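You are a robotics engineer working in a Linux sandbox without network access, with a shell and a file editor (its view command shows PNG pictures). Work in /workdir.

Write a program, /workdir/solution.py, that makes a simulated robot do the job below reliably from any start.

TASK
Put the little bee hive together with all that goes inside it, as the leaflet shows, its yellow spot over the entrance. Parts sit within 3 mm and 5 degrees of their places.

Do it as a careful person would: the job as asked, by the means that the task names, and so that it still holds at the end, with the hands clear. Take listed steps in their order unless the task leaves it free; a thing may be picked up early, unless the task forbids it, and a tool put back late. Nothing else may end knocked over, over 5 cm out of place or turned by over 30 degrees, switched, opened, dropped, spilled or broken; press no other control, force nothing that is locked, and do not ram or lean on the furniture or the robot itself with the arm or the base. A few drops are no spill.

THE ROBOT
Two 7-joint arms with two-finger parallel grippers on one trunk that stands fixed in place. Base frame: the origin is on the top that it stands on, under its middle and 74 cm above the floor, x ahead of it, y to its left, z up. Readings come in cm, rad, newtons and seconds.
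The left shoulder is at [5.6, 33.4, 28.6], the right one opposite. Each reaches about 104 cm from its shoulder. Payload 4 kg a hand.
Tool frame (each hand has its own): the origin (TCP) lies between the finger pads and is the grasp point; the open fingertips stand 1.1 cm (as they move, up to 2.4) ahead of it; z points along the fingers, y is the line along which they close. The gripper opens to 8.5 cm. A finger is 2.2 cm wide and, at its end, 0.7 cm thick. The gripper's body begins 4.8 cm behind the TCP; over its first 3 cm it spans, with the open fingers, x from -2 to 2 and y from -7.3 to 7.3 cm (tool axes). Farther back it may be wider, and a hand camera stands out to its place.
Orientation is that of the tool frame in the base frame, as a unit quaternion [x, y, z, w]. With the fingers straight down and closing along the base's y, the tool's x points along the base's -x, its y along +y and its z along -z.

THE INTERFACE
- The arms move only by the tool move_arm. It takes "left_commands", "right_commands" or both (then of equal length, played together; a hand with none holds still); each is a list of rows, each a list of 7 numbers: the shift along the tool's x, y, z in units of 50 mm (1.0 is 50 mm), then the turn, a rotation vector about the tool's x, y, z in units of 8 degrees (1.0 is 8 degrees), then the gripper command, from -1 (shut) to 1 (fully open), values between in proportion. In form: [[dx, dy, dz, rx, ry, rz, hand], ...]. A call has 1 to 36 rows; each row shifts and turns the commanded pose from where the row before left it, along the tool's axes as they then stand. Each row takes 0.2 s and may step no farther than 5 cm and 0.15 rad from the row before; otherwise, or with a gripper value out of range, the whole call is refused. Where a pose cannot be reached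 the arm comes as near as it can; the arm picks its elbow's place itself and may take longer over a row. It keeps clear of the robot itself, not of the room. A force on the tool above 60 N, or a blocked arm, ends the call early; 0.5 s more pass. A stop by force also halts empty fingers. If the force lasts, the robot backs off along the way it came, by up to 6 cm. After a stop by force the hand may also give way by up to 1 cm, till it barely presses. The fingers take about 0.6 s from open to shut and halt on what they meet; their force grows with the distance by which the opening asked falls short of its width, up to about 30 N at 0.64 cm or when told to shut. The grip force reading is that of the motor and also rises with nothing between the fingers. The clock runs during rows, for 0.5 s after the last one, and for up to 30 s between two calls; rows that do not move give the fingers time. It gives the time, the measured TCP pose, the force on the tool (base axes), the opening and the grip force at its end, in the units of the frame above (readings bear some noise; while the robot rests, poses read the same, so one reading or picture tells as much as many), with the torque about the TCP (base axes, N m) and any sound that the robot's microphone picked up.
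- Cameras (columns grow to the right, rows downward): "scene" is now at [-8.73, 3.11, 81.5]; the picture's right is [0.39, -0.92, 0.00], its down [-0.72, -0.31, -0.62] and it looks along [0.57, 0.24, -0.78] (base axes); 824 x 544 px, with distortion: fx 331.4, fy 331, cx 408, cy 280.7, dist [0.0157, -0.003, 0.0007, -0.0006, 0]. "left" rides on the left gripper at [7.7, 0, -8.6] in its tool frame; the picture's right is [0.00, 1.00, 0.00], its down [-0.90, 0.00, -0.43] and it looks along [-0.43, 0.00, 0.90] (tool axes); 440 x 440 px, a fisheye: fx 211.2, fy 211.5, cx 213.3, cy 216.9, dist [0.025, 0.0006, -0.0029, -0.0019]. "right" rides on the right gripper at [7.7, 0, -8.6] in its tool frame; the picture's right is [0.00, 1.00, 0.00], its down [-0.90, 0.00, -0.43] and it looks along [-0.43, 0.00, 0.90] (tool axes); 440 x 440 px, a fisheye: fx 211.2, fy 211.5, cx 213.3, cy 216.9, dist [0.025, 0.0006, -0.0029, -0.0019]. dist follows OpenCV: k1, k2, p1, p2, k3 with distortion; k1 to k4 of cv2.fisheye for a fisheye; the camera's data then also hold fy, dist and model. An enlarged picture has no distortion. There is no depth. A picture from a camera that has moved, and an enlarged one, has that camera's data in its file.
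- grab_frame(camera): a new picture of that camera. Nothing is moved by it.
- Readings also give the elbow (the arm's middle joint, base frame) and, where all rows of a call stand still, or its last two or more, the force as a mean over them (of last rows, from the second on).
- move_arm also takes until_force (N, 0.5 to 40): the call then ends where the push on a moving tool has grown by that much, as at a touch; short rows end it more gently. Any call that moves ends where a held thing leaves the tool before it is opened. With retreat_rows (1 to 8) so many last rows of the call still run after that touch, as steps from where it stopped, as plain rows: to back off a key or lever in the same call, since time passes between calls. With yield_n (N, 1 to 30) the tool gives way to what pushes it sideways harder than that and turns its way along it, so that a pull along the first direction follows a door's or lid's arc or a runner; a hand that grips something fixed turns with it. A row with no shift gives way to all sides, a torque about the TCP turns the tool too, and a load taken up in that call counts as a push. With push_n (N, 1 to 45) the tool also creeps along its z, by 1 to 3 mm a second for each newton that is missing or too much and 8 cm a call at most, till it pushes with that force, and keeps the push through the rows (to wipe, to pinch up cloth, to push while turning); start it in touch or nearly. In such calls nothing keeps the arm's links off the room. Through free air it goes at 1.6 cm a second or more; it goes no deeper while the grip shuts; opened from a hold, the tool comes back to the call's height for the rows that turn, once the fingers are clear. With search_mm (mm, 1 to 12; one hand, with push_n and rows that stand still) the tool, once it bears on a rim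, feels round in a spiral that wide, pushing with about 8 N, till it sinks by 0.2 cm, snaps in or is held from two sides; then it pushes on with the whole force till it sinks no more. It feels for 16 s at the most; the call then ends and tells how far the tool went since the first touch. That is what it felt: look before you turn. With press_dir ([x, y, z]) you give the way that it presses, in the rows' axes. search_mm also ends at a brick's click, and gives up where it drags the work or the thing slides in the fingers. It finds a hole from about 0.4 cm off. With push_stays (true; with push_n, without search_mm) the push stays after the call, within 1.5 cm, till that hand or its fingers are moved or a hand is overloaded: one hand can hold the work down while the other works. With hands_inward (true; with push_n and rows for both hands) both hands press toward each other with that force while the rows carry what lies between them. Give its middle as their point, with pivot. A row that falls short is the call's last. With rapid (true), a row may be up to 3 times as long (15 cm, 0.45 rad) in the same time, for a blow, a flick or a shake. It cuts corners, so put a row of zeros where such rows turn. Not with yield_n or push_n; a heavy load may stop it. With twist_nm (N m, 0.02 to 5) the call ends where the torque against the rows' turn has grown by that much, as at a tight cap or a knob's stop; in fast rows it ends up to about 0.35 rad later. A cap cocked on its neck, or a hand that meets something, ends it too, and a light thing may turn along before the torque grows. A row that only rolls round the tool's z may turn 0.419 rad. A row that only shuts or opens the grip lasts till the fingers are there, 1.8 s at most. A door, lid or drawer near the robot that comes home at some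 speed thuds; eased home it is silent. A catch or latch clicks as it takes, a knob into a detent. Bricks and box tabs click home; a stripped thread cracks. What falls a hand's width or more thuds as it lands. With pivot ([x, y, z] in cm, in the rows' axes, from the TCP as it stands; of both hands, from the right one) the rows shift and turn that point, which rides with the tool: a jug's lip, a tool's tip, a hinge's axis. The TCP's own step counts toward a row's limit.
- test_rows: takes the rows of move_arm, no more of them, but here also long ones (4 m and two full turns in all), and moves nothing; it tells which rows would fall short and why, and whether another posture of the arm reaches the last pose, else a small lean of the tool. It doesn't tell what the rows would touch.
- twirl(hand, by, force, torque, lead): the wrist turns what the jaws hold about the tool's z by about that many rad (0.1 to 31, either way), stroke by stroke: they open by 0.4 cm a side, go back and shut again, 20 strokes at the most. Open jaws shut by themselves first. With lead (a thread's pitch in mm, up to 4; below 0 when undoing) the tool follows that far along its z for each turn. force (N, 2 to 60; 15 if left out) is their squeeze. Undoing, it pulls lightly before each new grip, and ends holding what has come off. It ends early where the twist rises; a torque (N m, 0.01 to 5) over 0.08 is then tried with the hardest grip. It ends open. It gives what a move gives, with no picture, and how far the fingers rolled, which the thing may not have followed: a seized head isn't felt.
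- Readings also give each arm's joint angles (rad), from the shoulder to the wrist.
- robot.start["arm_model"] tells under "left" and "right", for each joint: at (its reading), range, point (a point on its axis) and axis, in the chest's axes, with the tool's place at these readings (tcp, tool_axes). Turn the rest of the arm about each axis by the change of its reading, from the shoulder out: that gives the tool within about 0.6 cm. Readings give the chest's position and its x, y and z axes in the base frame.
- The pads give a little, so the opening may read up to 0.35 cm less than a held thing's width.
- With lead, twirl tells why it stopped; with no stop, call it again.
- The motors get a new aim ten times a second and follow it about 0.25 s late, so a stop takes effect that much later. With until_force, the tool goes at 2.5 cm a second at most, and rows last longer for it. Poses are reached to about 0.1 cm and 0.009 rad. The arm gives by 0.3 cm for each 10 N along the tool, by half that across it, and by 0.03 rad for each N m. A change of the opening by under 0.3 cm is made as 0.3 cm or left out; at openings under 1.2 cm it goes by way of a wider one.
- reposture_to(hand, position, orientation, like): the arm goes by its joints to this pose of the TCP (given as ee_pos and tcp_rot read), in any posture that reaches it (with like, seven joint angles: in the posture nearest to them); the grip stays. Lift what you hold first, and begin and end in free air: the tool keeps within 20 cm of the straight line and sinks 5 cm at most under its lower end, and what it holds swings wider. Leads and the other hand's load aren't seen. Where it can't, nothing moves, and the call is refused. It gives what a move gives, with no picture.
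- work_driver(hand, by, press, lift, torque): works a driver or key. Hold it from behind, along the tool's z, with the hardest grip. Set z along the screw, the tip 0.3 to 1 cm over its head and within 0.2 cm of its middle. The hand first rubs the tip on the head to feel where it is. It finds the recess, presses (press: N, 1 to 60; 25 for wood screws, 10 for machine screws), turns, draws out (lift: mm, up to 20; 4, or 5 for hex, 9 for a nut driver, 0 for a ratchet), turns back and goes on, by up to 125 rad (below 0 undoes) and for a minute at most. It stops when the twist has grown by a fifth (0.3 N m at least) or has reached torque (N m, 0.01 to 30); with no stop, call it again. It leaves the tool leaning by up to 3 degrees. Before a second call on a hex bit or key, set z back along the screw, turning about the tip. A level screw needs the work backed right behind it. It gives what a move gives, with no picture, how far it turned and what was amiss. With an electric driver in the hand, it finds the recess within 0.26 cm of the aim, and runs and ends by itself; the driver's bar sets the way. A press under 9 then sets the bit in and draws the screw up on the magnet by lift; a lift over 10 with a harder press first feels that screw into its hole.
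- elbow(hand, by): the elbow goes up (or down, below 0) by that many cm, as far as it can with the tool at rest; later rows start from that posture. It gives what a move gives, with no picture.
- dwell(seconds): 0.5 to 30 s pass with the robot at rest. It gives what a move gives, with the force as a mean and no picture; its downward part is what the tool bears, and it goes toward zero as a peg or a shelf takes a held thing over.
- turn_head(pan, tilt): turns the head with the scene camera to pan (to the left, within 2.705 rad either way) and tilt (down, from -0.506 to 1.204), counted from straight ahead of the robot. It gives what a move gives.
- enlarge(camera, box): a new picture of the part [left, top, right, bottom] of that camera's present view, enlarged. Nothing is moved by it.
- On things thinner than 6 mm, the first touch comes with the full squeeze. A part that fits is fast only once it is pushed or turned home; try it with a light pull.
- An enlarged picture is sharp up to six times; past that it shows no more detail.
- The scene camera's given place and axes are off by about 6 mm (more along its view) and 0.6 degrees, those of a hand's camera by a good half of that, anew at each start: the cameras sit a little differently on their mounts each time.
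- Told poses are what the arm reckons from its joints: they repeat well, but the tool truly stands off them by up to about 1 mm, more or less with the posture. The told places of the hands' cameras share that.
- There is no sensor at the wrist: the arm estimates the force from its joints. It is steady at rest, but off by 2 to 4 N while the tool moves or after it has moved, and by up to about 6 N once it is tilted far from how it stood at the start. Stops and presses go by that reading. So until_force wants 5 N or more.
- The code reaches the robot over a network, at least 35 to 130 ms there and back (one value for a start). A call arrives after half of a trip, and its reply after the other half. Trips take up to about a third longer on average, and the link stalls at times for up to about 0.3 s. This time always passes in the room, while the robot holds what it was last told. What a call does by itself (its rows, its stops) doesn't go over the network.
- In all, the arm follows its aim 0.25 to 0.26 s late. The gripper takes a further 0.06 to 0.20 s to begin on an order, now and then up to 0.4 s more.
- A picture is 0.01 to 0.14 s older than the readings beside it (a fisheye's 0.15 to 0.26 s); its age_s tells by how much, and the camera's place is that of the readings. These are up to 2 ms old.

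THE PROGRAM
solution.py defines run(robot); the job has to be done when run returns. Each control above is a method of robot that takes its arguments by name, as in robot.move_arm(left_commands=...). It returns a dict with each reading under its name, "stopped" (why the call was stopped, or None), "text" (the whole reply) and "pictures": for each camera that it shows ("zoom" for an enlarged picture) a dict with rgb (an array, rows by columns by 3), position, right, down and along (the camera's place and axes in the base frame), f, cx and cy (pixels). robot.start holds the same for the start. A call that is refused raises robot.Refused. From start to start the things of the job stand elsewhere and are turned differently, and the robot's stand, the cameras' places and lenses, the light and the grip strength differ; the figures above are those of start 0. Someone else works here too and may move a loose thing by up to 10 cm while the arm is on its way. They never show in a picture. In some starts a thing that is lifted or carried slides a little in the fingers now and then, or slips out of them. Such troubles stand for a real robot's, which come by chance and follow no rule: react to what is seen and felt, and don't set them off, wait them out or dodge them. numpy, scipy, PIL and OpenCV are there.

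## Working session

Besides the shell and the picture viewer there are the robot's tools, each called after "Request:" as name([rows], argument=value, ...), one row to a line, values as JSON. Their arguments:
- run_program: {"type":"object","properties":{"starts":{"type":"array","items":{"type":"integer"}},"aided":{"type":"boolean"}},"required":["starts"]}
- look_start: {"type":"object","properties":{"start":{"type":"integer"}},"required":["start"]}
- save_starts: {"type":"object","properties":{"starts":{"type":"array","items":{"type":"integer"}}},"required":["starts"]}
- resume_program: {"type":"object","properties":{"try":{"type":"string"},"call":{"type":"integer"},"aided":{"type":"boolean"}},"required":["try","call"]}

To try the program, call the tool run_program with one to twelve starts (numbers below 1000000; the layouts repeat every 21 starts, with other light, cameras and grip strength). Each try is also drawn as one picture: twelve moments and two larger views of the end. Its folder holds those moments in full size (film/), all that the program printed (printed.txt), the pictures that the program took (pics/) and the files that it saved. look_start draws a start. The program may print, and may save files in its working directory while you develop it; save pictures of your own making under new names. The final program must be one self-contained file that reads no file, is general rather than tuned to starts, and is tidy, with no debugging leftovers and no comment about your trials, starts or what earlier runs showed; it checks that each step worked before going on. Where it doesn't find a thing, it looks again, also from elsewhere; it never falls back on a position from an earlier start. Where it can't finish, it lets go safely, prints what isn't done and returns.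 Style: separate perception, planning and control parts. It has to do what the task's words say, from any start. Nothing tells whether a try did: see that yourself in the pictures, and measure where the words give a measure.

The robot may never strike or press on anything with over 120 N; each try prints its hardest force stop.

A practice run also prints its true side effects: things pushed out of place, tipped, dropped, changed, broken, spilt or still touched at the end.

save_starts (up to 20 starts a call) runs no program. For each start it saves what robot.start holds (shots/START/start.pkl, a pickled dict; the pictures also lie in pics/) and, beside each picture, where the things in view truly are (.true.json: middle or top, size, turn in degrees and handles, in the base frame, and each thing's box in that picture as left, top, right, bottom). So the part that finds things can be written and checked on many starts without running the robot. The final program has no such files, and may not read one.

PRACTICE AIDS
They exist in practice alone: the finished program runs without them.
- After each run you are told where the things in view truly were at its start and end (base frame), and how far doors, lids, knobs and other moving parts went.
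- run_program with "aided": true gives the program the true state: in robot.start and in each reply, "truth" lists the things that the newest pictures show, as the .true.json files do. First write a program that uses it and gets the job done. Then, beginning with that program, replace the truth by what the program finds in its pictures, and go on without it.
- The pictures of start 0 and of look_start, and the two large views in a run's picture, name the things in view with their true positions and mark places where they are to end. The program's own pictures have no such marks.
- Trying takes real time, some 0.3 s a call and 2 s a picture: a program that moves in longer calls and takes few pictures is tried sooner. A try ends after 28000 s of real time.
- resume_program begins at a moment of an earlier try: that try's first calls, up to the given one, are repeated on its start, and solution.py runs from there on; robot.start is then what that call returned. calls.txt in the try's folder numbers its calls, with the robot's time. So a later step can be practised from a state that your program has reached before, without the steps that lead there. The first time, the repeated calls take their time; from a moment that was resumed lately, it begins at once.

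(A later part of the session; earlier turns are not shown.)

```bash
cd /workdir; sed -n 331,622p src/e_percept.py
```

```text
    def best(self, poses, slack, count, apart=0.0):
        """The best poses, each some way off the better ones."""
        scores = self.scores(poses, slack)
        poses = poses[np.argsort(-scores)[:count * 60 if apart else count]]
        marks = poses[:, :3] @ np.c_[self.shape.middle + self.shape.radius * np.c_[X, Y].T, (1, 1)].T
        kept, left = [], np.ones(len(poses), bool)
        while apart and left.any() and len(kept) < count:
            kept.append(left.argmax())
            left &= np.linalg.norm(marks - marks[kept[-1]], axis=1).max(1) > apart
        return poses[kept] if apart else poses

    def around(self, poses, shifts, turns):
        """Each pose with every shift and every turn about the thing's middle."""
        middles = poses[:, :3, :3] @ self.shape.middle + poses[:, :3, 3]
        result = np.tile(np.eye(4), (len(poses), len(turns), len(shifts), 1, 1))
        matrices = Rotation.from_rotvec(turns).as_matrix() @ poses[:, None, :3, :3]
        result[..., :3, :3] = matrices[:, :, None]
        result[..., :3, 3] = (middles[:, None] - matrices @ self.shape.middle)[:, :, None] + shifts
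        return result.reshape(-1, 4, 4)

    def narrow(self, poses, reach, axes=(X, Y, Z), count=1):
        """The best poses within reach of the given ones, shifted along two axes and turned about a third."""
        while reach > 0.25:
            step = reach / 3
            shifts = np.array([a * axes[0] + b * axes[1] for a, b in product(steps(reach, step), repeat=2)])
            turns = np.outer(steps(reach, step) / max(self.shape.radius, 3), axes[2])
            turns = np.zeros((1, 3)) if self.kind in ROUND and abs(poses[0, :3, 2] @ axes[2]) > 0.9 else turns
            poses = self.best(self.around(poses, shifts, turns), step, count, apart=reach)
            reach = step
        return poses

    def standing_in(self, area, height):
        """Likely poses of the thing, upright at this height within an area."""
        spots = grid(area, self.step).reshape(-1, 2)
        feet = np.c_[spots, np.full(len(spots), height + 0.3)]
        for shape, frame in self.solids if self.kind != "board" else ():
            feet = feet[shape.solid_at(transform(inverse(frame), feet)) < 0]
        poses = self.around(np.eye(4)[None], feet - 0.3 * Z, self.headings)
        poses = self.best(self.likely(poses), self.step, 14, apart=1.5 * self.step)
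        return self.narrow(poses, self.step, count=6)

    def dropped(self, turns, spots, ground, corner):
        """For each turn and spot, the pose in which the thing first touches a map of heights."""
        probes = self.shape.skin[::len(self.shape.skin) // 60 + 1]
        points = (np.concatenate([self.shape.corners, probes]) - self.shape.middle) @ turns.transpose(0, 2, 1)
        poses = np.tile(np.eye(4), (len(turns), len(spots), 1, 1))
        for k, (turn, some) in enumerate(zip(turns, points)):
            cells = np.clip((spots[:, None] + some[:, :2] - corner) / CELL + 0.5, 0, np.array(ground.shape) - 1).astype(int)
            poses[k, :, :3, :3] = turn
            poses[k, :, :3, 3] = np.c_[spots, (ground[cells[..., 0], cells[..., 1]] - some[:, 2]).max(1)] \
                - turn @ self.shape.middle
        return poses.reshape(-1, 4, 4)

    def jostle(self, poses, reach, count):
        """Improves poses by random shifts and turns that grow smaller, and keeps the best."""
        random = np.random.default_rng(0)
        while reach > 0.25:
            trials = np.repeat(poses[:, None], 160, 1)
            middles = trials[:, 1:, :3, :3] @ self.shape.middle + trials[:, 1:, :3, 3]
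            shifts, turns = random.normal(0, reach / 2.5, (2, 159, 3)) * random.uniform(0.3, 1.2, (159, 1))
            trials[:, 1:, :3, :3] = Rotation.from_rotvec(1.5 * turns / self.shape.radius).as_matrix() @ trials[:, 1:, :3, :3]
            trials[:, 1:, :3, 3] = middles + shifts - trials[:, 1:, :3, :3] @ self.shape.middle
            scores = np.array([self.scores(group, reach / 2) for group in trials])
            order = np.argsort(-scores.max(1))[:max(count, int(0.75 * len(poses)))]
            poses, reach = trials[order, scores.argmax(1)[order]], 0.8 * reach
        return poses[:count]

    def fallen_in(self, area, supports):
        """Likely poses of the thing after a fall within an area, any way up, on or against the supports."""
        low, high = bounds(np.array(area), self.shape.radius)
        tops = heights(supports, grid((low, high), CELL)).astype(np.float32)
        grounds = tops, cv2.erode(tops, np.ones((5, 5)))
        flat = np.array([pose(turn=heading)[:3, :3] @ lie[:3, :3] for lie in self.shape.lies for heading in self.headings])
        turns = np.concatenate([flat, Rotation.random(500, 0).as_matrix()])
        spots = grid(area, self.step).reshape(-1, 2)
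        promise = np.max([self.scores(self.dropped(turn[None], spots, ground, low), 2 * self.step)
                          for turn in turns[::23] for ground in grounds], 0)
        spots = spots[np.argsort(-promise)[:90]]
        poses = np.concatenate([self.likely(self.dropped(turns, spots, ground, low)) for ground in grounds])
        poses = self.jostle(self.best(poses, self.step, 50, apart=1.5 * self.step), 1.5 * self.step, 4)
        flips = Rotation.create_group("O").as_rotvec() @ poses[0, :3, :3].T
        return [*poses, *self.jostle(self.around(poses[:1], np.zeros((1, 3)), flips), self.step, 8)]


def overlaps(thing, scenery):
    """Whether a thing would reach into another or into the leaflet's room."""
    solids = solids_of(other for other in without(scenery, thing) if not (thing.kind in ROUND and other.kind == "crown"))
    solids += [(KEEP_OUT, other.pose) for other in scenery if other.kind == "board"]
    return thing.kind != "board" and gap(solids_of([thing]), solids, 0) < -0.3


def choose(views, thing, poses, freedom_of, scenery, along=(), habit=0.0):
    """Fits the thing from each pose, leaves it at the best and returns the evidence; habit favours the first."""
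    others = [other for freedom in along for other in freedom.things]
    before, results = [other.pose for other in others], []
    for start in poses:
        thing.pose = start
        fit(views, [freedom_of(thing), *along], scenery)
        score = evidence(views, thing, scenery) * (0.4 if overlaps(thing, scenery) else 1)
        results.append((score + habit * (not results), score, thing.pose, [other.pose for other in others],
                        [view.wobble for view in views]))
        for other, frame in zip(others, before):
            other.pose = frame
    _, score, thing.pose, frames, wobbles = max(results, key=lambda result: result[0])
    for other, frame in zip(others, frames):
        other.pose = frame
    for view, wobble in zip(views, wobbles):
        view.wobble = wobble
    return score


def without(things, *left_out):
    return [thing for thing in things if thing not in left_out]


def resting(thing):
    return standing([thing])


def relocate(views, thing, scenery, reach, freedom_of=resting, axes=(X, Y, Z), along=()):
    """Looks for the thing near where it is thought to be. Returns the evidence."""
    found = Search(views, thing.kind, without(scenery, thing)).narrow(thing.pose[None], reach, axes, count=2)
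    return choose(views, thing, [thing.pose, *found], freedom_of, scenery, along, habit=0.06)


def find(views, thing, scenery, area):
    """Looks for the thing standing upright anywhere in an area. Returns the evidence for the best guess."""
    height = {"board": 0.0, "plug": BOARD_HEIGHT + 0.2}.get(thing.kind, BOARD_HEIGHT)
    poses = Search(views, thing.kind, without(scenery, thing)).standing_in(area, height)
    return choose(views, thing, poses, resting, scenery)


def find_fallen(views, thing, scenery, area, guesses):
    """Looks for the thing any way up, in an area and near some poses. False, and nothing changes, if in vain."""
    before, others = thing.pose, without(scenery, thing)
    search = Search(views, thing.kind, others)
    poses = [*guesses, *search.jostle(np.array(guesses), 1.5, 2), *search.standing_in(area, BOARD_HEIGHT)[:3],
             *search.fallen_in(area, solids_of(others))]
    if choose(views, thing, poses, unbound, scenery) < SURE + 0.05:
        thing.pose = before
        return False
    relabel(thing)
    lay_flat(thing)
    return True


def lay_flat(thing):
    """Puts a thing that lies on the board, as nearly as can be seen, exactly onto it."""
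    thing.settled = False
    for lie in thing.shape.lies:
        up = thing.pose[:3, :3] @ lie[2, :3]
        rise = transform(lie, thing.shape.middle)[2] + BOARD_HEIGHT - thing.middle[2]
        if up[2] > np.cos(min(0.3 / thing.shape.radius, 0.1)) and abs(rise) < 0.15:
            thing.pose, thing.settled = shifted(turned(thing.pose, np.cross(up, Z), thing.middle), Z * rise), True


def relabel(thing):
    """Of the poses in which a symmetrical part looks the same, gives it the plainest."""
    frame = thing.pose
    if thing.kind in ROUND:
        level = abs(frame[2, 2]) > 0.95
        spin = np.arctan2(frame[1, 0], frame[1, 1]) if level else np.arctan2(frame[2, 1], -frame[2, 0])
        thing.pose = frame @ pose(turn=-Z * spin)
    elif thing.kind == "fondant" and frame[2, 2] < 0:
        thing.pose = turned(frame, frame[:3, 1] * np.pi, thing.middle)


# ------------------------------------------------------------------------ the scene

CERTAIN, SURE, DOUBTFUL = 0.6, 0.45, 0.3  # evidence
LANDMARKS = ("body", "feeder", "floor", "roof")
KIT = (*LANDMARKS, "board", "fondant", "frame", "frame", "frame", "frame", "excluder", "crown", "block", "plug", "cork")


class Scene:
    """Where the things are and how the cameras sit, as the pictures have shown."""

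    def __init__(self):
        self.things, self.hive = [], []
        self.mounts = {"scene": Mount(0.0007), **{hand: Mount(0.002) for hand in HANDS}}

    def one(self, kind):
        return next((thing for thing in self.things if thing.kind == kind), None)

    @property
    def corners(self):
        return np.concatenate([thing.corners for thing in self.things])

    @property
    def loose(self):
        return [thing for thing in without(self.things, *self.hive) if thing.kind not in FIXTURES]

    def area(self, point=(0, 0), reach=1000.0):
        """The part of the board, and of the table beside and behind it, that lies within reach of a point."""
        low, high = bounds(self.one("board").corners[:, :2], 5)
        low[0] += 5
        middle = np.clip(point[:2], low, high)
        return np.maximum(low, middle - reach), np.minimum(high, middle + reach)

    def missing(self, kinds):
        known = [thing.kind for thing in self.things]
        return [kind for k, kind in enumerate(kinds) if kinds[:k + 1].count(kind) > known.count(kind)]

    def discover(self, views, kinds, area):
        """Looks for those of the kinds that are not yet known."""
        for kind in self.missing(kinds):
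            thing = Thing(kind, np.eye(4))
            least = SURE if kind in (*LANDMARKS, "board") else CERTAIN
            if find(views, thing, [*self.things, thing], self.area() if self.one("board") else area) > least:
                self.things.append(thing)
                if kind == "board":
                    thing.pose = thing.pose @ pose(turn=Z * np.pi * (thing.pose[0, 0] < 0))
                    self.things.append(Thing("rack", thing.pose))

    def calibrate(self, head, hands):
        """Sets the cameras' mounts right by the things that all of them see."""
        before = {thing: thing.middle for thing in self.things}
        self.things = [thing for thing in self.things if relocate(hands, thing, self.things, 4) > DOUBTFUL]
        if self.things:
            shift = np.median([thing.middle - before[thing] for thing in self.things], 0)
            head.mount.error = inverse(head.told) @ shifted(head.told @ head.mount.error, shift)
            self.refine([head, *hands], (0.4, 0.25, 0.12, 0.06))

    def refine(self, views, blurs=(0.12, 0.06, 0.04)):
        fit(views, [resting(thing) for thing in self.things], self.things, blurs, calibrate=True)
        for thing in self.things:
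            relabel(thing)

    def confirm(self, views, thing):
        """Measures a loose thing anew. False, and nothing changes, if it isn't near its place."""
        before = thing.pose
        if relocate(views, thing, self.things, 1.5, resting if thing.settled else unbound) < SURE:
            thing.pose = before
            return False
        relabel(thing)
        return True

    def recover(self, views, thing, area, guesses):
        """Looks in an area for a thing, any way up, and for what it has upset. False if it isn't found."""
        upset = [other for other in without(self.loose, thing) if evidence(views, other, self.things, unseen=1.0) < DOUBTFUL]
        if not find_fallen(views, thing, without(self.things, *upset), area, guesses):
            return False
        while upset:
            other = upset.pop()
            find_fallen(views, other, without(self.things, *upset), self.area(other.middle, 13), [other.pose])
        return True

    def take_in(self, thing, seat):
        """Counts a part as one with the hive from now on, level and at the height of its seat."""
        local = inverse(seat) @ thing.pose
        thing.pose = seat @ pose(transform(local, thing.shape.middle) * (1, 1, 0), Z * np.arctan2(local[1, 0], local[0, 0]))
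        self.hive.append(thing)

    def hive_evidence(self, views):
        scores = [evidence(views, thing, self.things, None) for thing in self.hive if thing.shape.radius > 10]
        return max([score for score in scores if score is not None] or [SURE])

    def trace_hive(self, views):
        """Follows the hive as a whole if it has been moved."""
        marker = self.one("body") if self.one("body") in self.hive else self.hive[0]
        before, places = marker.pose, [inverse(marker.pose) @ thing.pose for thing in self.hive]
        search = Search(views, marker.kind, without(self.things, *self.hive))
        results = []
        for start in (before, *search.standing_in(self.area(marker.middle, 13), before[2, 3])):
            for thing, place in zip(self.hive, places):
                thing.pose = start @ place
            fit(views, [standing(self.hive)], self.things)
            results.append((self.hive_evidence(views) - 0.03 * angle_between(before, marker.pose), marker.pose))
        score, best = max(results, key=lambda result: result[0])
        for thing, place in zip(self.hive, places):
            thing.pose = (best if score > SURE else before) @ place
        return score > SURE

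    def refresh(self, views):
        """Follows whatever the views show to have been set down elsewhere."""
        for thing in self.loose:
            before = thing.pose
            if thing.settled and evidence(views, thing, self.things, unseen=1.0) < DOUBTFUL \
                    and find(views, thing, self.things, self.area(thing.middle, 13)) < CERTAIN:
                thing.pose = before
        if self.hive_evidence(views) < SURE:
            self.trace_hive(views)

    def measure(self, views, thing, tool=None):
        """Measures a part, held by a tool or let go, together with the hive. False if either isn't seen."""
        fit(views, [standing(self.hive)], self.things)
        if self.hive_evidence(views) < SURE and not self.trace_hive(views) and self.hive_evidence(views) < DOUBTFUL:
            return False
        freedom_of = unbound if tool is None else lambda thing: gripped(thing, tool)
        axes = (X, Z, Y) if tool is None else tool[:3, [0, 2, 1]].T
        return relocate(views, thing, self.things, 1.5, freedom_of, axes, [standing(self.hive)]) > SURE - 0.05
```

```bash
cd /workdir; cat src/f_planning.py src/g_control.py
```

```text
# ======================================================================== planning

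class Setback(Exception):
    """Something went wrong that another attempt may mend."""


class Impasse(Exception):
    """The job cannot be taken further."""


@dataclass(frozen=True)
class Step:
    """A part, what bears it, its seat there, how far above the seat the two first meet and the push that it needs."""
    kind: str
    base: str
    seat: tuple
    entry: float
    press: float = 0.0


STEPS = (
    Step("block", "floor", (4.55, ENTRANCE, 1.2), 1.4),
    Step("body", "floor", (-1.25, 0, 2.6), 0.95),
    Step("excluder", "body", (0, GROOVE, -1.4), 11.4),
    *(Step("frame", "body", (0, slot, 0.8), 9.2) for slot in FRAME_SLOTS),
    Step("feeder", "body", (0, FEEDER_SLOT, 3.4), 7.3),
    Step("fondant", "feeder", (0, 0, 0.35), 7.15),
    Step("crown", "body", (0, 0, 10), 0.9),
    Step("cork", "crown", (0, BIG_HOLE, 1.1), 0.7, press=14),
    Step("plug", "crown", (0, SMALL_HOLE, -0.7), 2.5, press=14),
    Step("roof", "crown", (0, 0, -0.8), 4.5),
)

# ------------------------------------------------------------------------ grips

TILTS = np.radians([0, 8, -8, 15, -15, 23, -23, 32, -32, 45, -45])
FAN = np.radians(np.arange(0, 360, 15))
DIAMETERS = [np.array([-np.sin(angle), np.cos(angle), 0]) for angle in FAN[:12]]


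@dataclass(frozen=True, eq=False)
class Grip:
    """In a part's frame: the tool, the way that it comes in, the width between the pads, and how poor a choice it is."""
    tool: np.ndarray
    way: np.ndarray
    width: float
    cost: float


@dataclass(frozen=True)
class Handling:
    grips: list  # with which the part can be put in
    pinches: list  # with which it can be taken up when it has fallen over, to be handed on
    spins: int = 2  # how many ways round it fits
    release: float = 1.2  # how far the fingers open to let go
    soft: bool = False


def pinch(point, axis, angle, beyond, width):
    """The tool closing along an axis and turned about it, with its fingertips so far beyond a point."""
    ahead = X if axis[2] else -Z
    tool = pose(turn=axis * angle) @ pose(turn=np.c_[np.cross(axis, ahead), axis, ahead])
    return shifted(tool, point + tool[:3, 2] * (beyond - fingertip(width)))


def from_above(spots, width, depths, tilts=TILTS):
    """Grips at points of a part's top, each with its line of closing; the fingers reach down to the depths."""
    beyond = lambda depth, tilt: (depth / 2 - 1.1 * abs(np.sin(tilt))) / np.cos(tilt)
    return [Grip(pinch(spot - Z * depth / 2, side * axis, tilt, beyond(depth, tilt), width),
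                 -Z, width, 4 * abs(tilt) + 1.5 * min(rank, 2) + 3 * shallow)
            for (rank, (spot, axis)), (shallow, depth), tilt, side
            in product(enumerate(spots), enumerate(depths), tilts, SIDES)]


def all_round(spots, width, beyonds, angles=FAN, cost=0.0):
    """Grips at points within a part from all sides of the line of closing; the fingers reach so far beyond them."""
    tools = [(pinch(spot, side * axis, angle, beyond, width), shallow)
             for (spot, axis), (shallow, beyond), angle, side in product(spots, enumerate(beyonds), angles, SIDES)]
    return [Grip(tool, tool[:3, 2], width, cost + 2 * shallow) for tool, shallow in tools]


def walls(x, y, z):
    return ((-x, 0, z), X), ((x, 0, z), X), ((0, -y, z), Y), ((0, y, z), Y)


def along_x(xs, z, axis):
    return [((x, 0, z), axis) for x in xs]


def along_y(ys, z, axis):
    return [((0, y, z), axis) for y in ys]


def across(z):
    return [(z * Z, axis) for axis in DIAMETERS]


FLAT = FAN[[6, 18]]
HANDLING = {
    "block": Handling(
        from_above(along_y((0, -1.5, 1.5), 1.4, X), 1.2, (1.2, 0.9)),
        all_round(along_y((0,), 0.7, Y), 6.0, (0.3, 0)) + all_round(along_y((-2, 2), 0.7, Z), 1.4, (0.3, 0), cost=1)
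        + all_round(along_y((-2, 2), 0.7, X), 1.2, (0.3, 0), cost=1), release=0.8),
    "body": Handling(
        from_above(walls(5.8, 8.9, 10), 1.2, (3.2, 2.6)), all_round(walls(5.8, 8.9, 1.5), 1.2, (1.5, 0)), spins=1),
    "excluder": Handling(
        from_above(along_x((0, -2.5, 2.5), 12.1, Y), 0.4, (2.4, 1.4)),
        all_round([spot for z in (1.2, 6, 11) for spot in along_x((-4, 4), z, Y)], 0.4, (1,))),
    "frame": Handling(
        from_above(along_x((0, -2.5, 2.5), 10.1, Y), 1.4, (1.7, 1.1, 0.6)),
        all_round([spot for z in (0.5, 4, 9.2) for spot in along_x((-4.4, 4.4), z, Y)], 1.4, (1,))
        + all_round(along_x((-4.5, 4.5), 4, X), 0.53, (-0.25,), FLAT)
        + all_round(along_x((0, -2.7, 2.7), 0.3, Z), 0.6, (-0.25,), FLAT, cost=1)
        + all_round(along_x((-2.7, 2.7), 9.35, Z), 1.5, (-0.25,), FLAT), release=0.4),
    "feeder": Handling(
        from_above(along_x((0, -2, 2), 7.5, Y), 4.2, (1.6, 0.8)),
        all_round(along_x((-3.5, 3.5), 3, Y), 4.2, (1, 0)) + all_round(along_x((-3.5, 3.5), 3.75, Z), 7.5, (1, 0), cost=1),
        release=0.6),
    "fondant": Handling(
        from_above(along_x((0, -2, 2), 6.8, Y), 3.2, (1.9, 1.0)),
        all_round(along_x((-2.8, 2.8), 2.5, Y), 3.2, (1, 0)) + all_round(along_x((-2.8, 2.8), 3.4, Z), 6.8, (1, 0), cost=1),
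        release=0.5, soft=True),
    "crown": Handling(
        from_above(walls(6.1, 9.2, 3.7), 0.6, (1.7, 1.3)), all_round(walls(6.1, 9.2, 0), 0.6, (1, 0.4)), spins=1),
    "cork": Handling(
        from_above(across(2.1), 3.2, (1.15, 0.8), TILTS[:7]), all_round(across(1.4), 3.2, (0.5, 0.3)), spins=4, release=0.8),
    "plug": Handling(
        from_above(across(3.8), 2.2, (1.1, 0.8), TILTS[:7]),
        all_round(across(1.2), 1.2, (0.6, 0.3)) + all_round(across(0.55), 0.9, (0.4,), cost=3), spins=4, release=0.8),
    "roof": Handling(
        from_above(along_y((0,), 7.2, X), 1.76, (1.8, 1.3)), all_round(walls(6.9, 10, 1.5), 0.6, (1.5, 0))),
}

# ------------------------------------------------------------------------ plans

HOVER, STAGE = 2.5, 9.0  # fingertips off a part, and off one that the other hand holds
LIFT, APPROACH = 4.0, 2.5  # a part off its place, and over its entry
EMPTY_ROOM, LOADED_ROOM = 4.0, 2.4  # round a hand on its way
MEETING_POINTS = list(product((48, 55), (-10, 0, 10), (24, 30, 36)))
MEETING_TURNS = Rotation.random(2000, 0).as_matrix()


def miss_of(thing, seat):
    """How a part stands off a pose: the shift of its middle, its tilt and its turn."""
    local = inverse(seat) @ thing.pose
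    turn = 0.0 if thing.kind in ROUND else np.arctan2(local[1, 0], local[0, 0])
    period = 2 * np.pi / HANDLING[thing.kind].spins
    return (transform(local, thing.shape.middle) - thing.shape.middle, tilt_of(local),
            abs((turn + period / 2) % period - period / 2))


def seated(thing, seat, slack=1.0):
    shift, tilt, turn = miss_of(thing, seat)
    return max(length(shift[:2]) / 0.26, abs(shift[2]) / 0.2, tilt / 0.065, turn / 0.065) < slack


def strain(hand, tool):
    """How awkward a pose is for the arm."""
    angles = lean_and_roll(tool)
    return max(length(wrist_of(tool) - shoulder(hand)) - 66, 0) / 3 + 0.1 * angles[3] ** 2 + length(angles[:3]) ** 2


def cheapest_first(options):
    return [option for _, option in sorted(options, key=lambda each: each[0])]


def station(point, roll, height):
    """A pose from which a hand's camera looks down on a point."""
    return pose((point[0] - (1 if roll else 5), point[1], height), -0.21 * Y) @ pose(turn=roll * Z) @ FACING


def route(hand, start, end, load, obstacles, room, rise=0.0):
    """Waypoints straight up, across and straight down: the lowest way that leaves room, or None."""
    raised = lambda tool, height: shifted(tool, Z * max(height - tool[2, 3], 0))
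    first = start[2, 3] + rise
    for margin, height in product((room, room / 2, room / 5), min(first, end[2, 3]) + np.arange(0, 29, 1.5)):
        up, over = raised(start, max(height, first)), raised(end, height)
        count = 3 + int(length(over[:3, 3] - up[:3, 3]) / 2.5 + 8 * angle_between(up, over))
        way = [between(up, over, share) for share in np.linspace(0, 1, count)]
        if all(within_reach(hand, tool) for tool in way[int(height <= start[2, 3]):]) \
                and all(gap(load(tool), obstacles, margin + 0.1) >= margin for tool in way[1:]):
            return [up, over, end]
    return None


@dataclass(eq=False)
class Plan:
    """How one hand takes a part to a place: to its seat, or to where the other hand takes it over."""
    thing: Thing
    hand: str
    grip: Grip
    base: Thing
    place: np.ndarray = None  # in the base's frame
    entry: float = 0.0
    press: float = 0.0
    opening: float = FULL_OPENING
    taker: "Plan" = None

    @property
    def grasp(self):
        return self.thing.pose @ self.grip.tool

    @property
    def released(self):
        """The opening with which the fingers let go."""
        return np.clip(self.grip.width + HANDLING[self.thing.kind].release, 1.6, FULL_OPENING)

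    def drawn_back(self, tool, room=HOVER):
        """The tool, drawn back from where it grips until the fingertips are so far off the part."""
        way, tips = self.grip.way, [(side * 1.1, 0, fingertip(self.grip.width)) for side in SIDES]
        depth = (transform(self.grip.tool, tips) @ way).max() - (self.thing.shape.corners @ way).min()
        return tool @ pose(-self.grip.tool[:3, :3].T @ way * (depth + room))

    def clear(self, tool, opening, obstacles, margin):
        """Whether the hand has room at a grip and on its way in or out."""
        back = self.drawn_back(tool)
        return all(gap(hand_solids(tool + (back - tool) * share, opening), obstacles, margin + 0.1) > margin
                   for share in (0, 0.3, 0.6, 1))

    def seat(self, height=0.0):
        return shifted(self.base.pose @ self.place, Z * height)

    def tool(self, height=0.0):
        return self.seat(height) @ self.grip.tool

    def load(self, tool):
        return [*hand_solids(tool, self.grip.width), (self.thing.shape, tool @ inverse(self.grip.tool))]


class Planner:
    """Chooses grips, places and where to look from."""

    def __init__(self, scene):
        self.scene = scene
        self.tried = []  # a grip that has been used on the present part is a second choice

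    def obstacles(self, *left_out):
        return [*solids_of(without(self.scene.things, *left_out)), (KEEP_OUT, self.scene.one("board").pose)]

    def watcher(self, plan):
        return hand_solids(self.post(other_hand(plan.hand)), FULL_OPENING)

    def around(self, plan):
        """What the hand and its load have to keep clear of."""
        return self.obstacles(plan.thing) + self.watcher(plan)

    def next_part(self, step):
        """Of the loose parts for a step, the one nearest to the hive."""
        self.tried = []
        return min((thing for thing in self.scene.loose if thing.kind == step.kind),
                   key=lambda thing: length(thing.middle - self.scene.hive[0].middle))

    def seat(self, step):
        return self.scene.one(step.base).pose @ pose(step.seat)

    def plan(self, step, thing):
        """The best plan for a part as it lies: with one hand if that can be done, else with two, else None."""
        plan = next(chain(self.direct(step, thing), self.relays(step, thing)), None)
        self.tried += [plan.grip] if plan else []
        return plan

    def grasps(self, thing, grips):
        """The hands and grips with which a part is within reach, each with its cost."""
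        aside = thing.middle[1] - self.scene.hive[0].middle[1]
        for (hand, side), grip in product(HANDS.items(), grips):
            tool = thing.pose @ grip.tool
            if tool[2, 2] < -0.2 and within_reach(hand, tool) and within_reach(hand, shifted(tool, Z * (LIFT + 2))):
                yield grip.cost + strain(hand, tool) + max(-aside * side - 8, 0) / 3 + self.tried.count(grip), hand, grip

    def finishes(self, step, thing, hand, grip):
        """The plans in which a hand with this grip reaches the seat, each with its cost."""
        spins = HANDLING[step.kind].spins
        for spin in np.arange(spins) * 2 * np.pi / spins:
            plan = Plan(thing, hand, grip, self.scene.one(step.base), pose(step.seat, Z * spin), step.entry, step.press)
            if within_reach(hand, plan.tool()) and within_reach(hand, plan.tool(step.entry + 2 * APPROACH)):
                yield strain(hand, plan.tool()), plan

    def direct(self, step, thing):
        for plan in cheapest_first((cost + more + 0.5 * angle_between(plan.grasp, plan.tool()), plan)
                                   for cost, hand, grip in self.grasps(thing, HANDLING[step.kind].grips)
                                   for more, plan in self.finishes(step, thing, hand, grip)):
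            if self.drop(plan) is not None and self.can_take(plan) \
                    and self.can_carry(plan, plan.grasp, plan.tool(plan.entry + APPROACH), LIFT):
                yield plan

    def relays(self, step, thing):
        handling = HANDLING[step.kind]
        givers = cheapest_first((cost, Plan(thing, hand, grip, self.scene.one("board")))
                                for cost, hand, grip in self.grasps(thing, handling.pinches + handling.grips))
        for giver in islice(filter(self.can_take, givers), 16):
            for giver.taker in islice(self.takers(step, giver, giver.grasp), 3):
                if self.meet(giver, giver.taker):
                    yield giver

    def takers(self, step, giver, tool):
        """The plans in which the other hand takes a part from one that holds it with its tool at a pose."""
        holding = hand_solids(tool, giver.grip.width)
        for plan in cheapest_first((grip.cost + cost, plan) for grip in HANDLING[step.kind].grips
                                   for cost, plan in self.finishes(step, giver.thing, other_hand(giver.hand), grip)):
            if giver.clear(tool, giver.released, hand_solids(plan.grasp, plan.grip.width), 0.35) \
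                    and self.open_for(plan, holding, 0.35) and self.drop(plan) is not None:
                yield plan

    def meet(self, giver, taker):
        """Gives the giver a place in the air at which both hands have room. False if there is none."""
        options, turns = [], MEETING_TURNS
        for plan in (giver, taker):
            ways = turns @ plan.grip.tool[:3, 2]
            turns = turns[(ways[:, 2] < 0.1) & (ways[:, 1] * HANDS[plan.hand] < -0.3)]
        for turn, point in product(turns, MEETING_POINTS):
            frame = pose(point - turn @ giver.thing.shape.middle, turn)
            tools = [(plan, frame @ plan.grip.tool) for plan in (giver, taker)]
            if all(within_reach(plan.hand, tool) and within_reach(plan.hand, plan.drawn_back(tool, STAGE))
                   for plan, tool in tools):
                options.append((sum(strain(plan.hand, tool) for plan, tool in tools) + point[2] / 20, frame))
        roomy = (frame for frame in cheapest_first(options) if all(
            gap(plan.load(frame @ plan.grip.tool), self.around(giver) if plan is giver else self.obstacles(plan.thing), 4) == 4
            for plan in (giver, taker)))
        for frame in islice(roomy, 4):
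            giver.place, took = inverse(giver.base.pose) @ frame, frame @ taker.grip.tool
            if self.can_carry(giver, giver.grasp, giver.tool(), LIFT) \
                    and self.can_carry(taker, took, taker.tool(taker.entry + APPROACH), 0) \
                    and self.can_travel(taker, taker.drawn_back(took, STAGE), giver.load(giver.tool())):
                return True
        return False

    def can_take(self, plan):
        return self.open_for(plan, self.around(plan), 0.04) \
            and self.can_travel(plan, plan.drawn_back(plan.grasp), self.watcher(plan) + solids_of([plan.thing]))

    def can_travel(self, plan, end, others):
        return route(plan.hand, self.post(plan.hand), end, lambda tool: hand_solids(tool, plan.opening),
                     self.obstacles(plan.thing) + others, EMPTY_ROOM) is not None

    def can_carry(self, plan, start, end, rise):
        return route(plan.hand, start, end, plan.load, self.around(plan), LOADED_ROOM, rise) is not None

    @staticmethod
    def open_for(plan, obstacles, margin):
        """Gives a plan the widest opening that has room on the way in. False if there is none."""
        fits = lambda room: plan.clear(plan.grasp, plan.grip.width + room, obstacles, margin)
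        if not (fits(0.35) and plan.clear(plan.grasp, plan.grip.width + 0.35, solids_of([plan.thing]), 0.04)):
            return False
        plan.opening = plan.grip.width + next((room for room in (2.0, 1.4, 0.9, 0.6) if fits(room) and fits(1.3 * room)
                                               and plan.grip.width + room <= FULL_OPENING), 0.35)
        return True

    def drop(self, plan):
        """How far above its seat a part has to be let go for the fingers to stay clear; None if too far."""
        obstacles, most = self.obstacles(plan.thing), 0.0 if plan.press else 0.4 * plan.entry
        clear = lambda height: all(gap(hand_solids(plan.tool(height), opening), obstacles, 0.2) > 0.06
                                   for opening in (plan.released, plan.grip.width))
        return next(height for height in (*np.arange(0, most, 0.1), most) if clear(height)) if clear(most) else None

    def resting_place(self, plan):
        """The tool's pose with which a held part stands on the roomiest spot of the board that the hand reaches."""
        board = self.scene.one("board")
        spots = grid(bounds(board.shape.corners[:, :2], -7), 2.0).reshape(-1, 2)
        spots = transform(board.pose, np.c_[spots, np.full(len(spots), BOARD_HEIGHT)])
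        taken = np.concatenate([transform(thing.pose, [*thing.shape.skin[::3], thing.shape.middle])
                                for thing in without(self.scene.things, board, plan.thing)])
        rooms = length((spots[:, None] - taken)[..., :2]).min(1)
        tools = (pose(spot, plan.seat()[:3, :3]) @ plan.grip.tool for spot in spots[np.argsort(-rooms)])
        return next(tool for tool in tools if within_reach(plan.hand, shifted(tool, Z * 12)))

    def post(self, hand):
        """Where an idle hand watches the hive from."""
        side, middle = HANDS[hand], self.scene.hive[0].middle
        return pose((middle[0] - 6, middle[1] + 28.5 * side, 34), -0.26 * Y) @ pose(turn=-0.96 * side * X) @ FACING

    def lookout(self, hand, point, roll):
        """The pose nearest over a point from which a hand can look down on it."""
        height = self.scene.corners[:, 2].max() + 10
        poses = (station(point + (shoulder(hand) - point) * share, roll, height) for share in np.arange(0, 0.6, 0.04))
        return next((tool for tool in poses if within_reach(hand, tool)), self.post(hand))


# ======================================================================== control

FAST, CARRYING, GENTLE, CREEPING = 4.8, 3.0, 1.0, 0.25  # cm a row


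class Rig:
    """Moves the arms and the fingers and takes the pictures."""

    def __init__(self, robot):
        self.robot, self.reading = robot, robot.start
        self.opening = dict.fromkeys(HANDS, FULL_OPENING)
        self.aim = {hand: self.tool(hand) for hand in HANDS}  # the orientation last commanded
        pictures = robot.start["pictures"]
        self.lenses = {camera: Lens(pictures[camera]) for camera in (*HANDS, "scene")}
        self.mounts = {hand: inverse(self.tool(hand)) @ camera_pose(pictures[hand]) for hand in HANDS}
        self.head = camera_pose(pictures["scene"])

    def tool(self, hand):
        return pose(self.reading[f"{hand}_ee_pos"], Rotation.from_quat(self.reading[f"{hand}_tcp_rot"]).as_matrix())

    def width(self, hand):
        return self.reading[f"{hand}_grip_width"]

    def force(self, hand):
        return np.array(self.reading[f"{hand}_ft_force"])

    def still_row(self, hand):
        return [0.0] * 6 + [2 * self.opening[hand] / FULL_OPENING - 1]

    def rows(self, hand, waypoints, speed):
        """Eased rows from the present pose through the waypoints, and the orientation that each commands."""
        here, aim = self.tool(hand), self.aim[hand]
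        lag = pose(turn=here[:3, :3].T @ aim[:3, :3])
        rows, last = [], here
        for goal in waypoints:
            sweep = length(lean_and_roll(goal) - lean_and_roll(here))
            effort = max(length(goal[:3, 3] - here[:3, 3]) / speed, sweep / min(0.115, speed / 25))
            count = int(np.ceil(1.5 * effort)) if effort > 1 else 1
            for share in np.arange(1, count + 1) / count:
                point = between(here, goal, share * share * (3 - 2 * share))
                shift = aim[:3, :3].T @ (point[:3, 3] - last[:3, 3])
                turn = turn_of(inverse(aim) @ point @ lag)
                last, aim = point, point @ lag
                rows.append(([*map(float, shift / 5), *map(float, np.degrees(turn) / 8), self.still_row(hand)[6]], aim))
            here = goal
        return rows

    def move(self, paths, speed=FAST, guard=None, rest=0):
        """Takes hands through their waypoints. Returns why the move was stopped, or None."""
        plans = {hand: self.rows(hand, waypoints, speed) for hand, waypoints in paths.items()}
        count = max(map(len, plans.values())) + rest
        for hand, plan in plans.items():
            plan += [(self.still_row(hand), plan[-1][1])] * (count - len(plan))
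        for first in range(0, count, 36):
            batch = {hand: plan[first:first + 36] for hand, plan in plans.items()}
            self.reading = self.robot.move_arm(
                **{f"{hand}_commands": [row for row, _ in plan] for hand, plan in batch.items()},
                **({"until_force": guard} if guard else {}))
            stopped = self.reading["stopped"]
            for hand, plan in batch.items():
                aims = [aim for _, aim in plan]
                if stopped:
                    self.aim[hand] = min([self.aim[hand], *aims], key=lambda aim: self.offset(hand, aim))
                else:
                    self.aim[hand] = aims[-1]
            if stopped:
                return stopped
        return None

    def offset(self, hand, goal):
        """How far the tool is from a pose; a turn counts as the way of a point 10 cm out."""
        here = self.tool(hand)
        return length(goal[:3, 3] - here[:3, 3]) + 10 * angle_between(here, goal)

    def settle(self, hand, goal, point):
        """Works off the arm's friction until a point that rides with the tool is over where the goal puts it."""
        local = transform(inverse(goal), point)
        for _ in range(3):
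            here = self.tool(hand)
            miss = point - transform(here, local)
            level = angle_between(here, goal) < 0.01
            if level and length(miss[:2]) < 0.05:
                break
            stopped = self.move({hand: [shifted(here, miss) if level else goal]}, GENTLE, rest=1)
            if stopped:
                return stopped
        return None

    def jaws(self, hand, opening):
        self.opening[hand] = float(np.clip(opening, 0, FULL_OPENING))
        self.reading = self.robot.move_arm(**{f"{hand}_commands": [self.still_row(hand)]})

    def raise_elbow(self, hand, goal):
        """Goes to a pose in the posture with the elbow up and the wrist unwound."""
        line = goal[:3, 3] - shoulder(hand)
        self.reading = self.robot.reposture_to(
            hand=hand, position=goal[:3, 3].tolist(),
            orientation=Rotation.from_matrix(goal[:3, :3]).as_quat().tolist(),
            like=[float(-HANDS[hand] * np.arctan2(line[1], line[0])), 0.2, 0.0, 1.55, 0.0, 1.1, 0.0])
        self.aim[hand] = self.tool(hand) if self.offset(hand, goal) > 0.6 else goal

    def face(self, point):
        """Turns the head to a point."""
        line = point - self.head[:3, 3]
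        self.reading = self.robot.turn_head(pan=float(np.arctan2(point[1], point[0])),
                                            tilt=float(np.arctan2(-line[2], length(line[:2]))))
        self.head = camera_pose(self.picture("scene"))

    def picture(self, camera, points=None):
        """A picture, enlarged to the points if any are given."""
        place = self.head if camera == "scene" else self.tool(camera) @ self.mounts[camera]
        window = None if points is None else self.lenses[camera].window(transform(inverse(place), points))
        if window is None:
            return self.robot.grab_frame(camera=camera)["pictures"][camera]
        return self.robot.enlarge(camera=camera, box=window)["pictures"]["zoom"]
```

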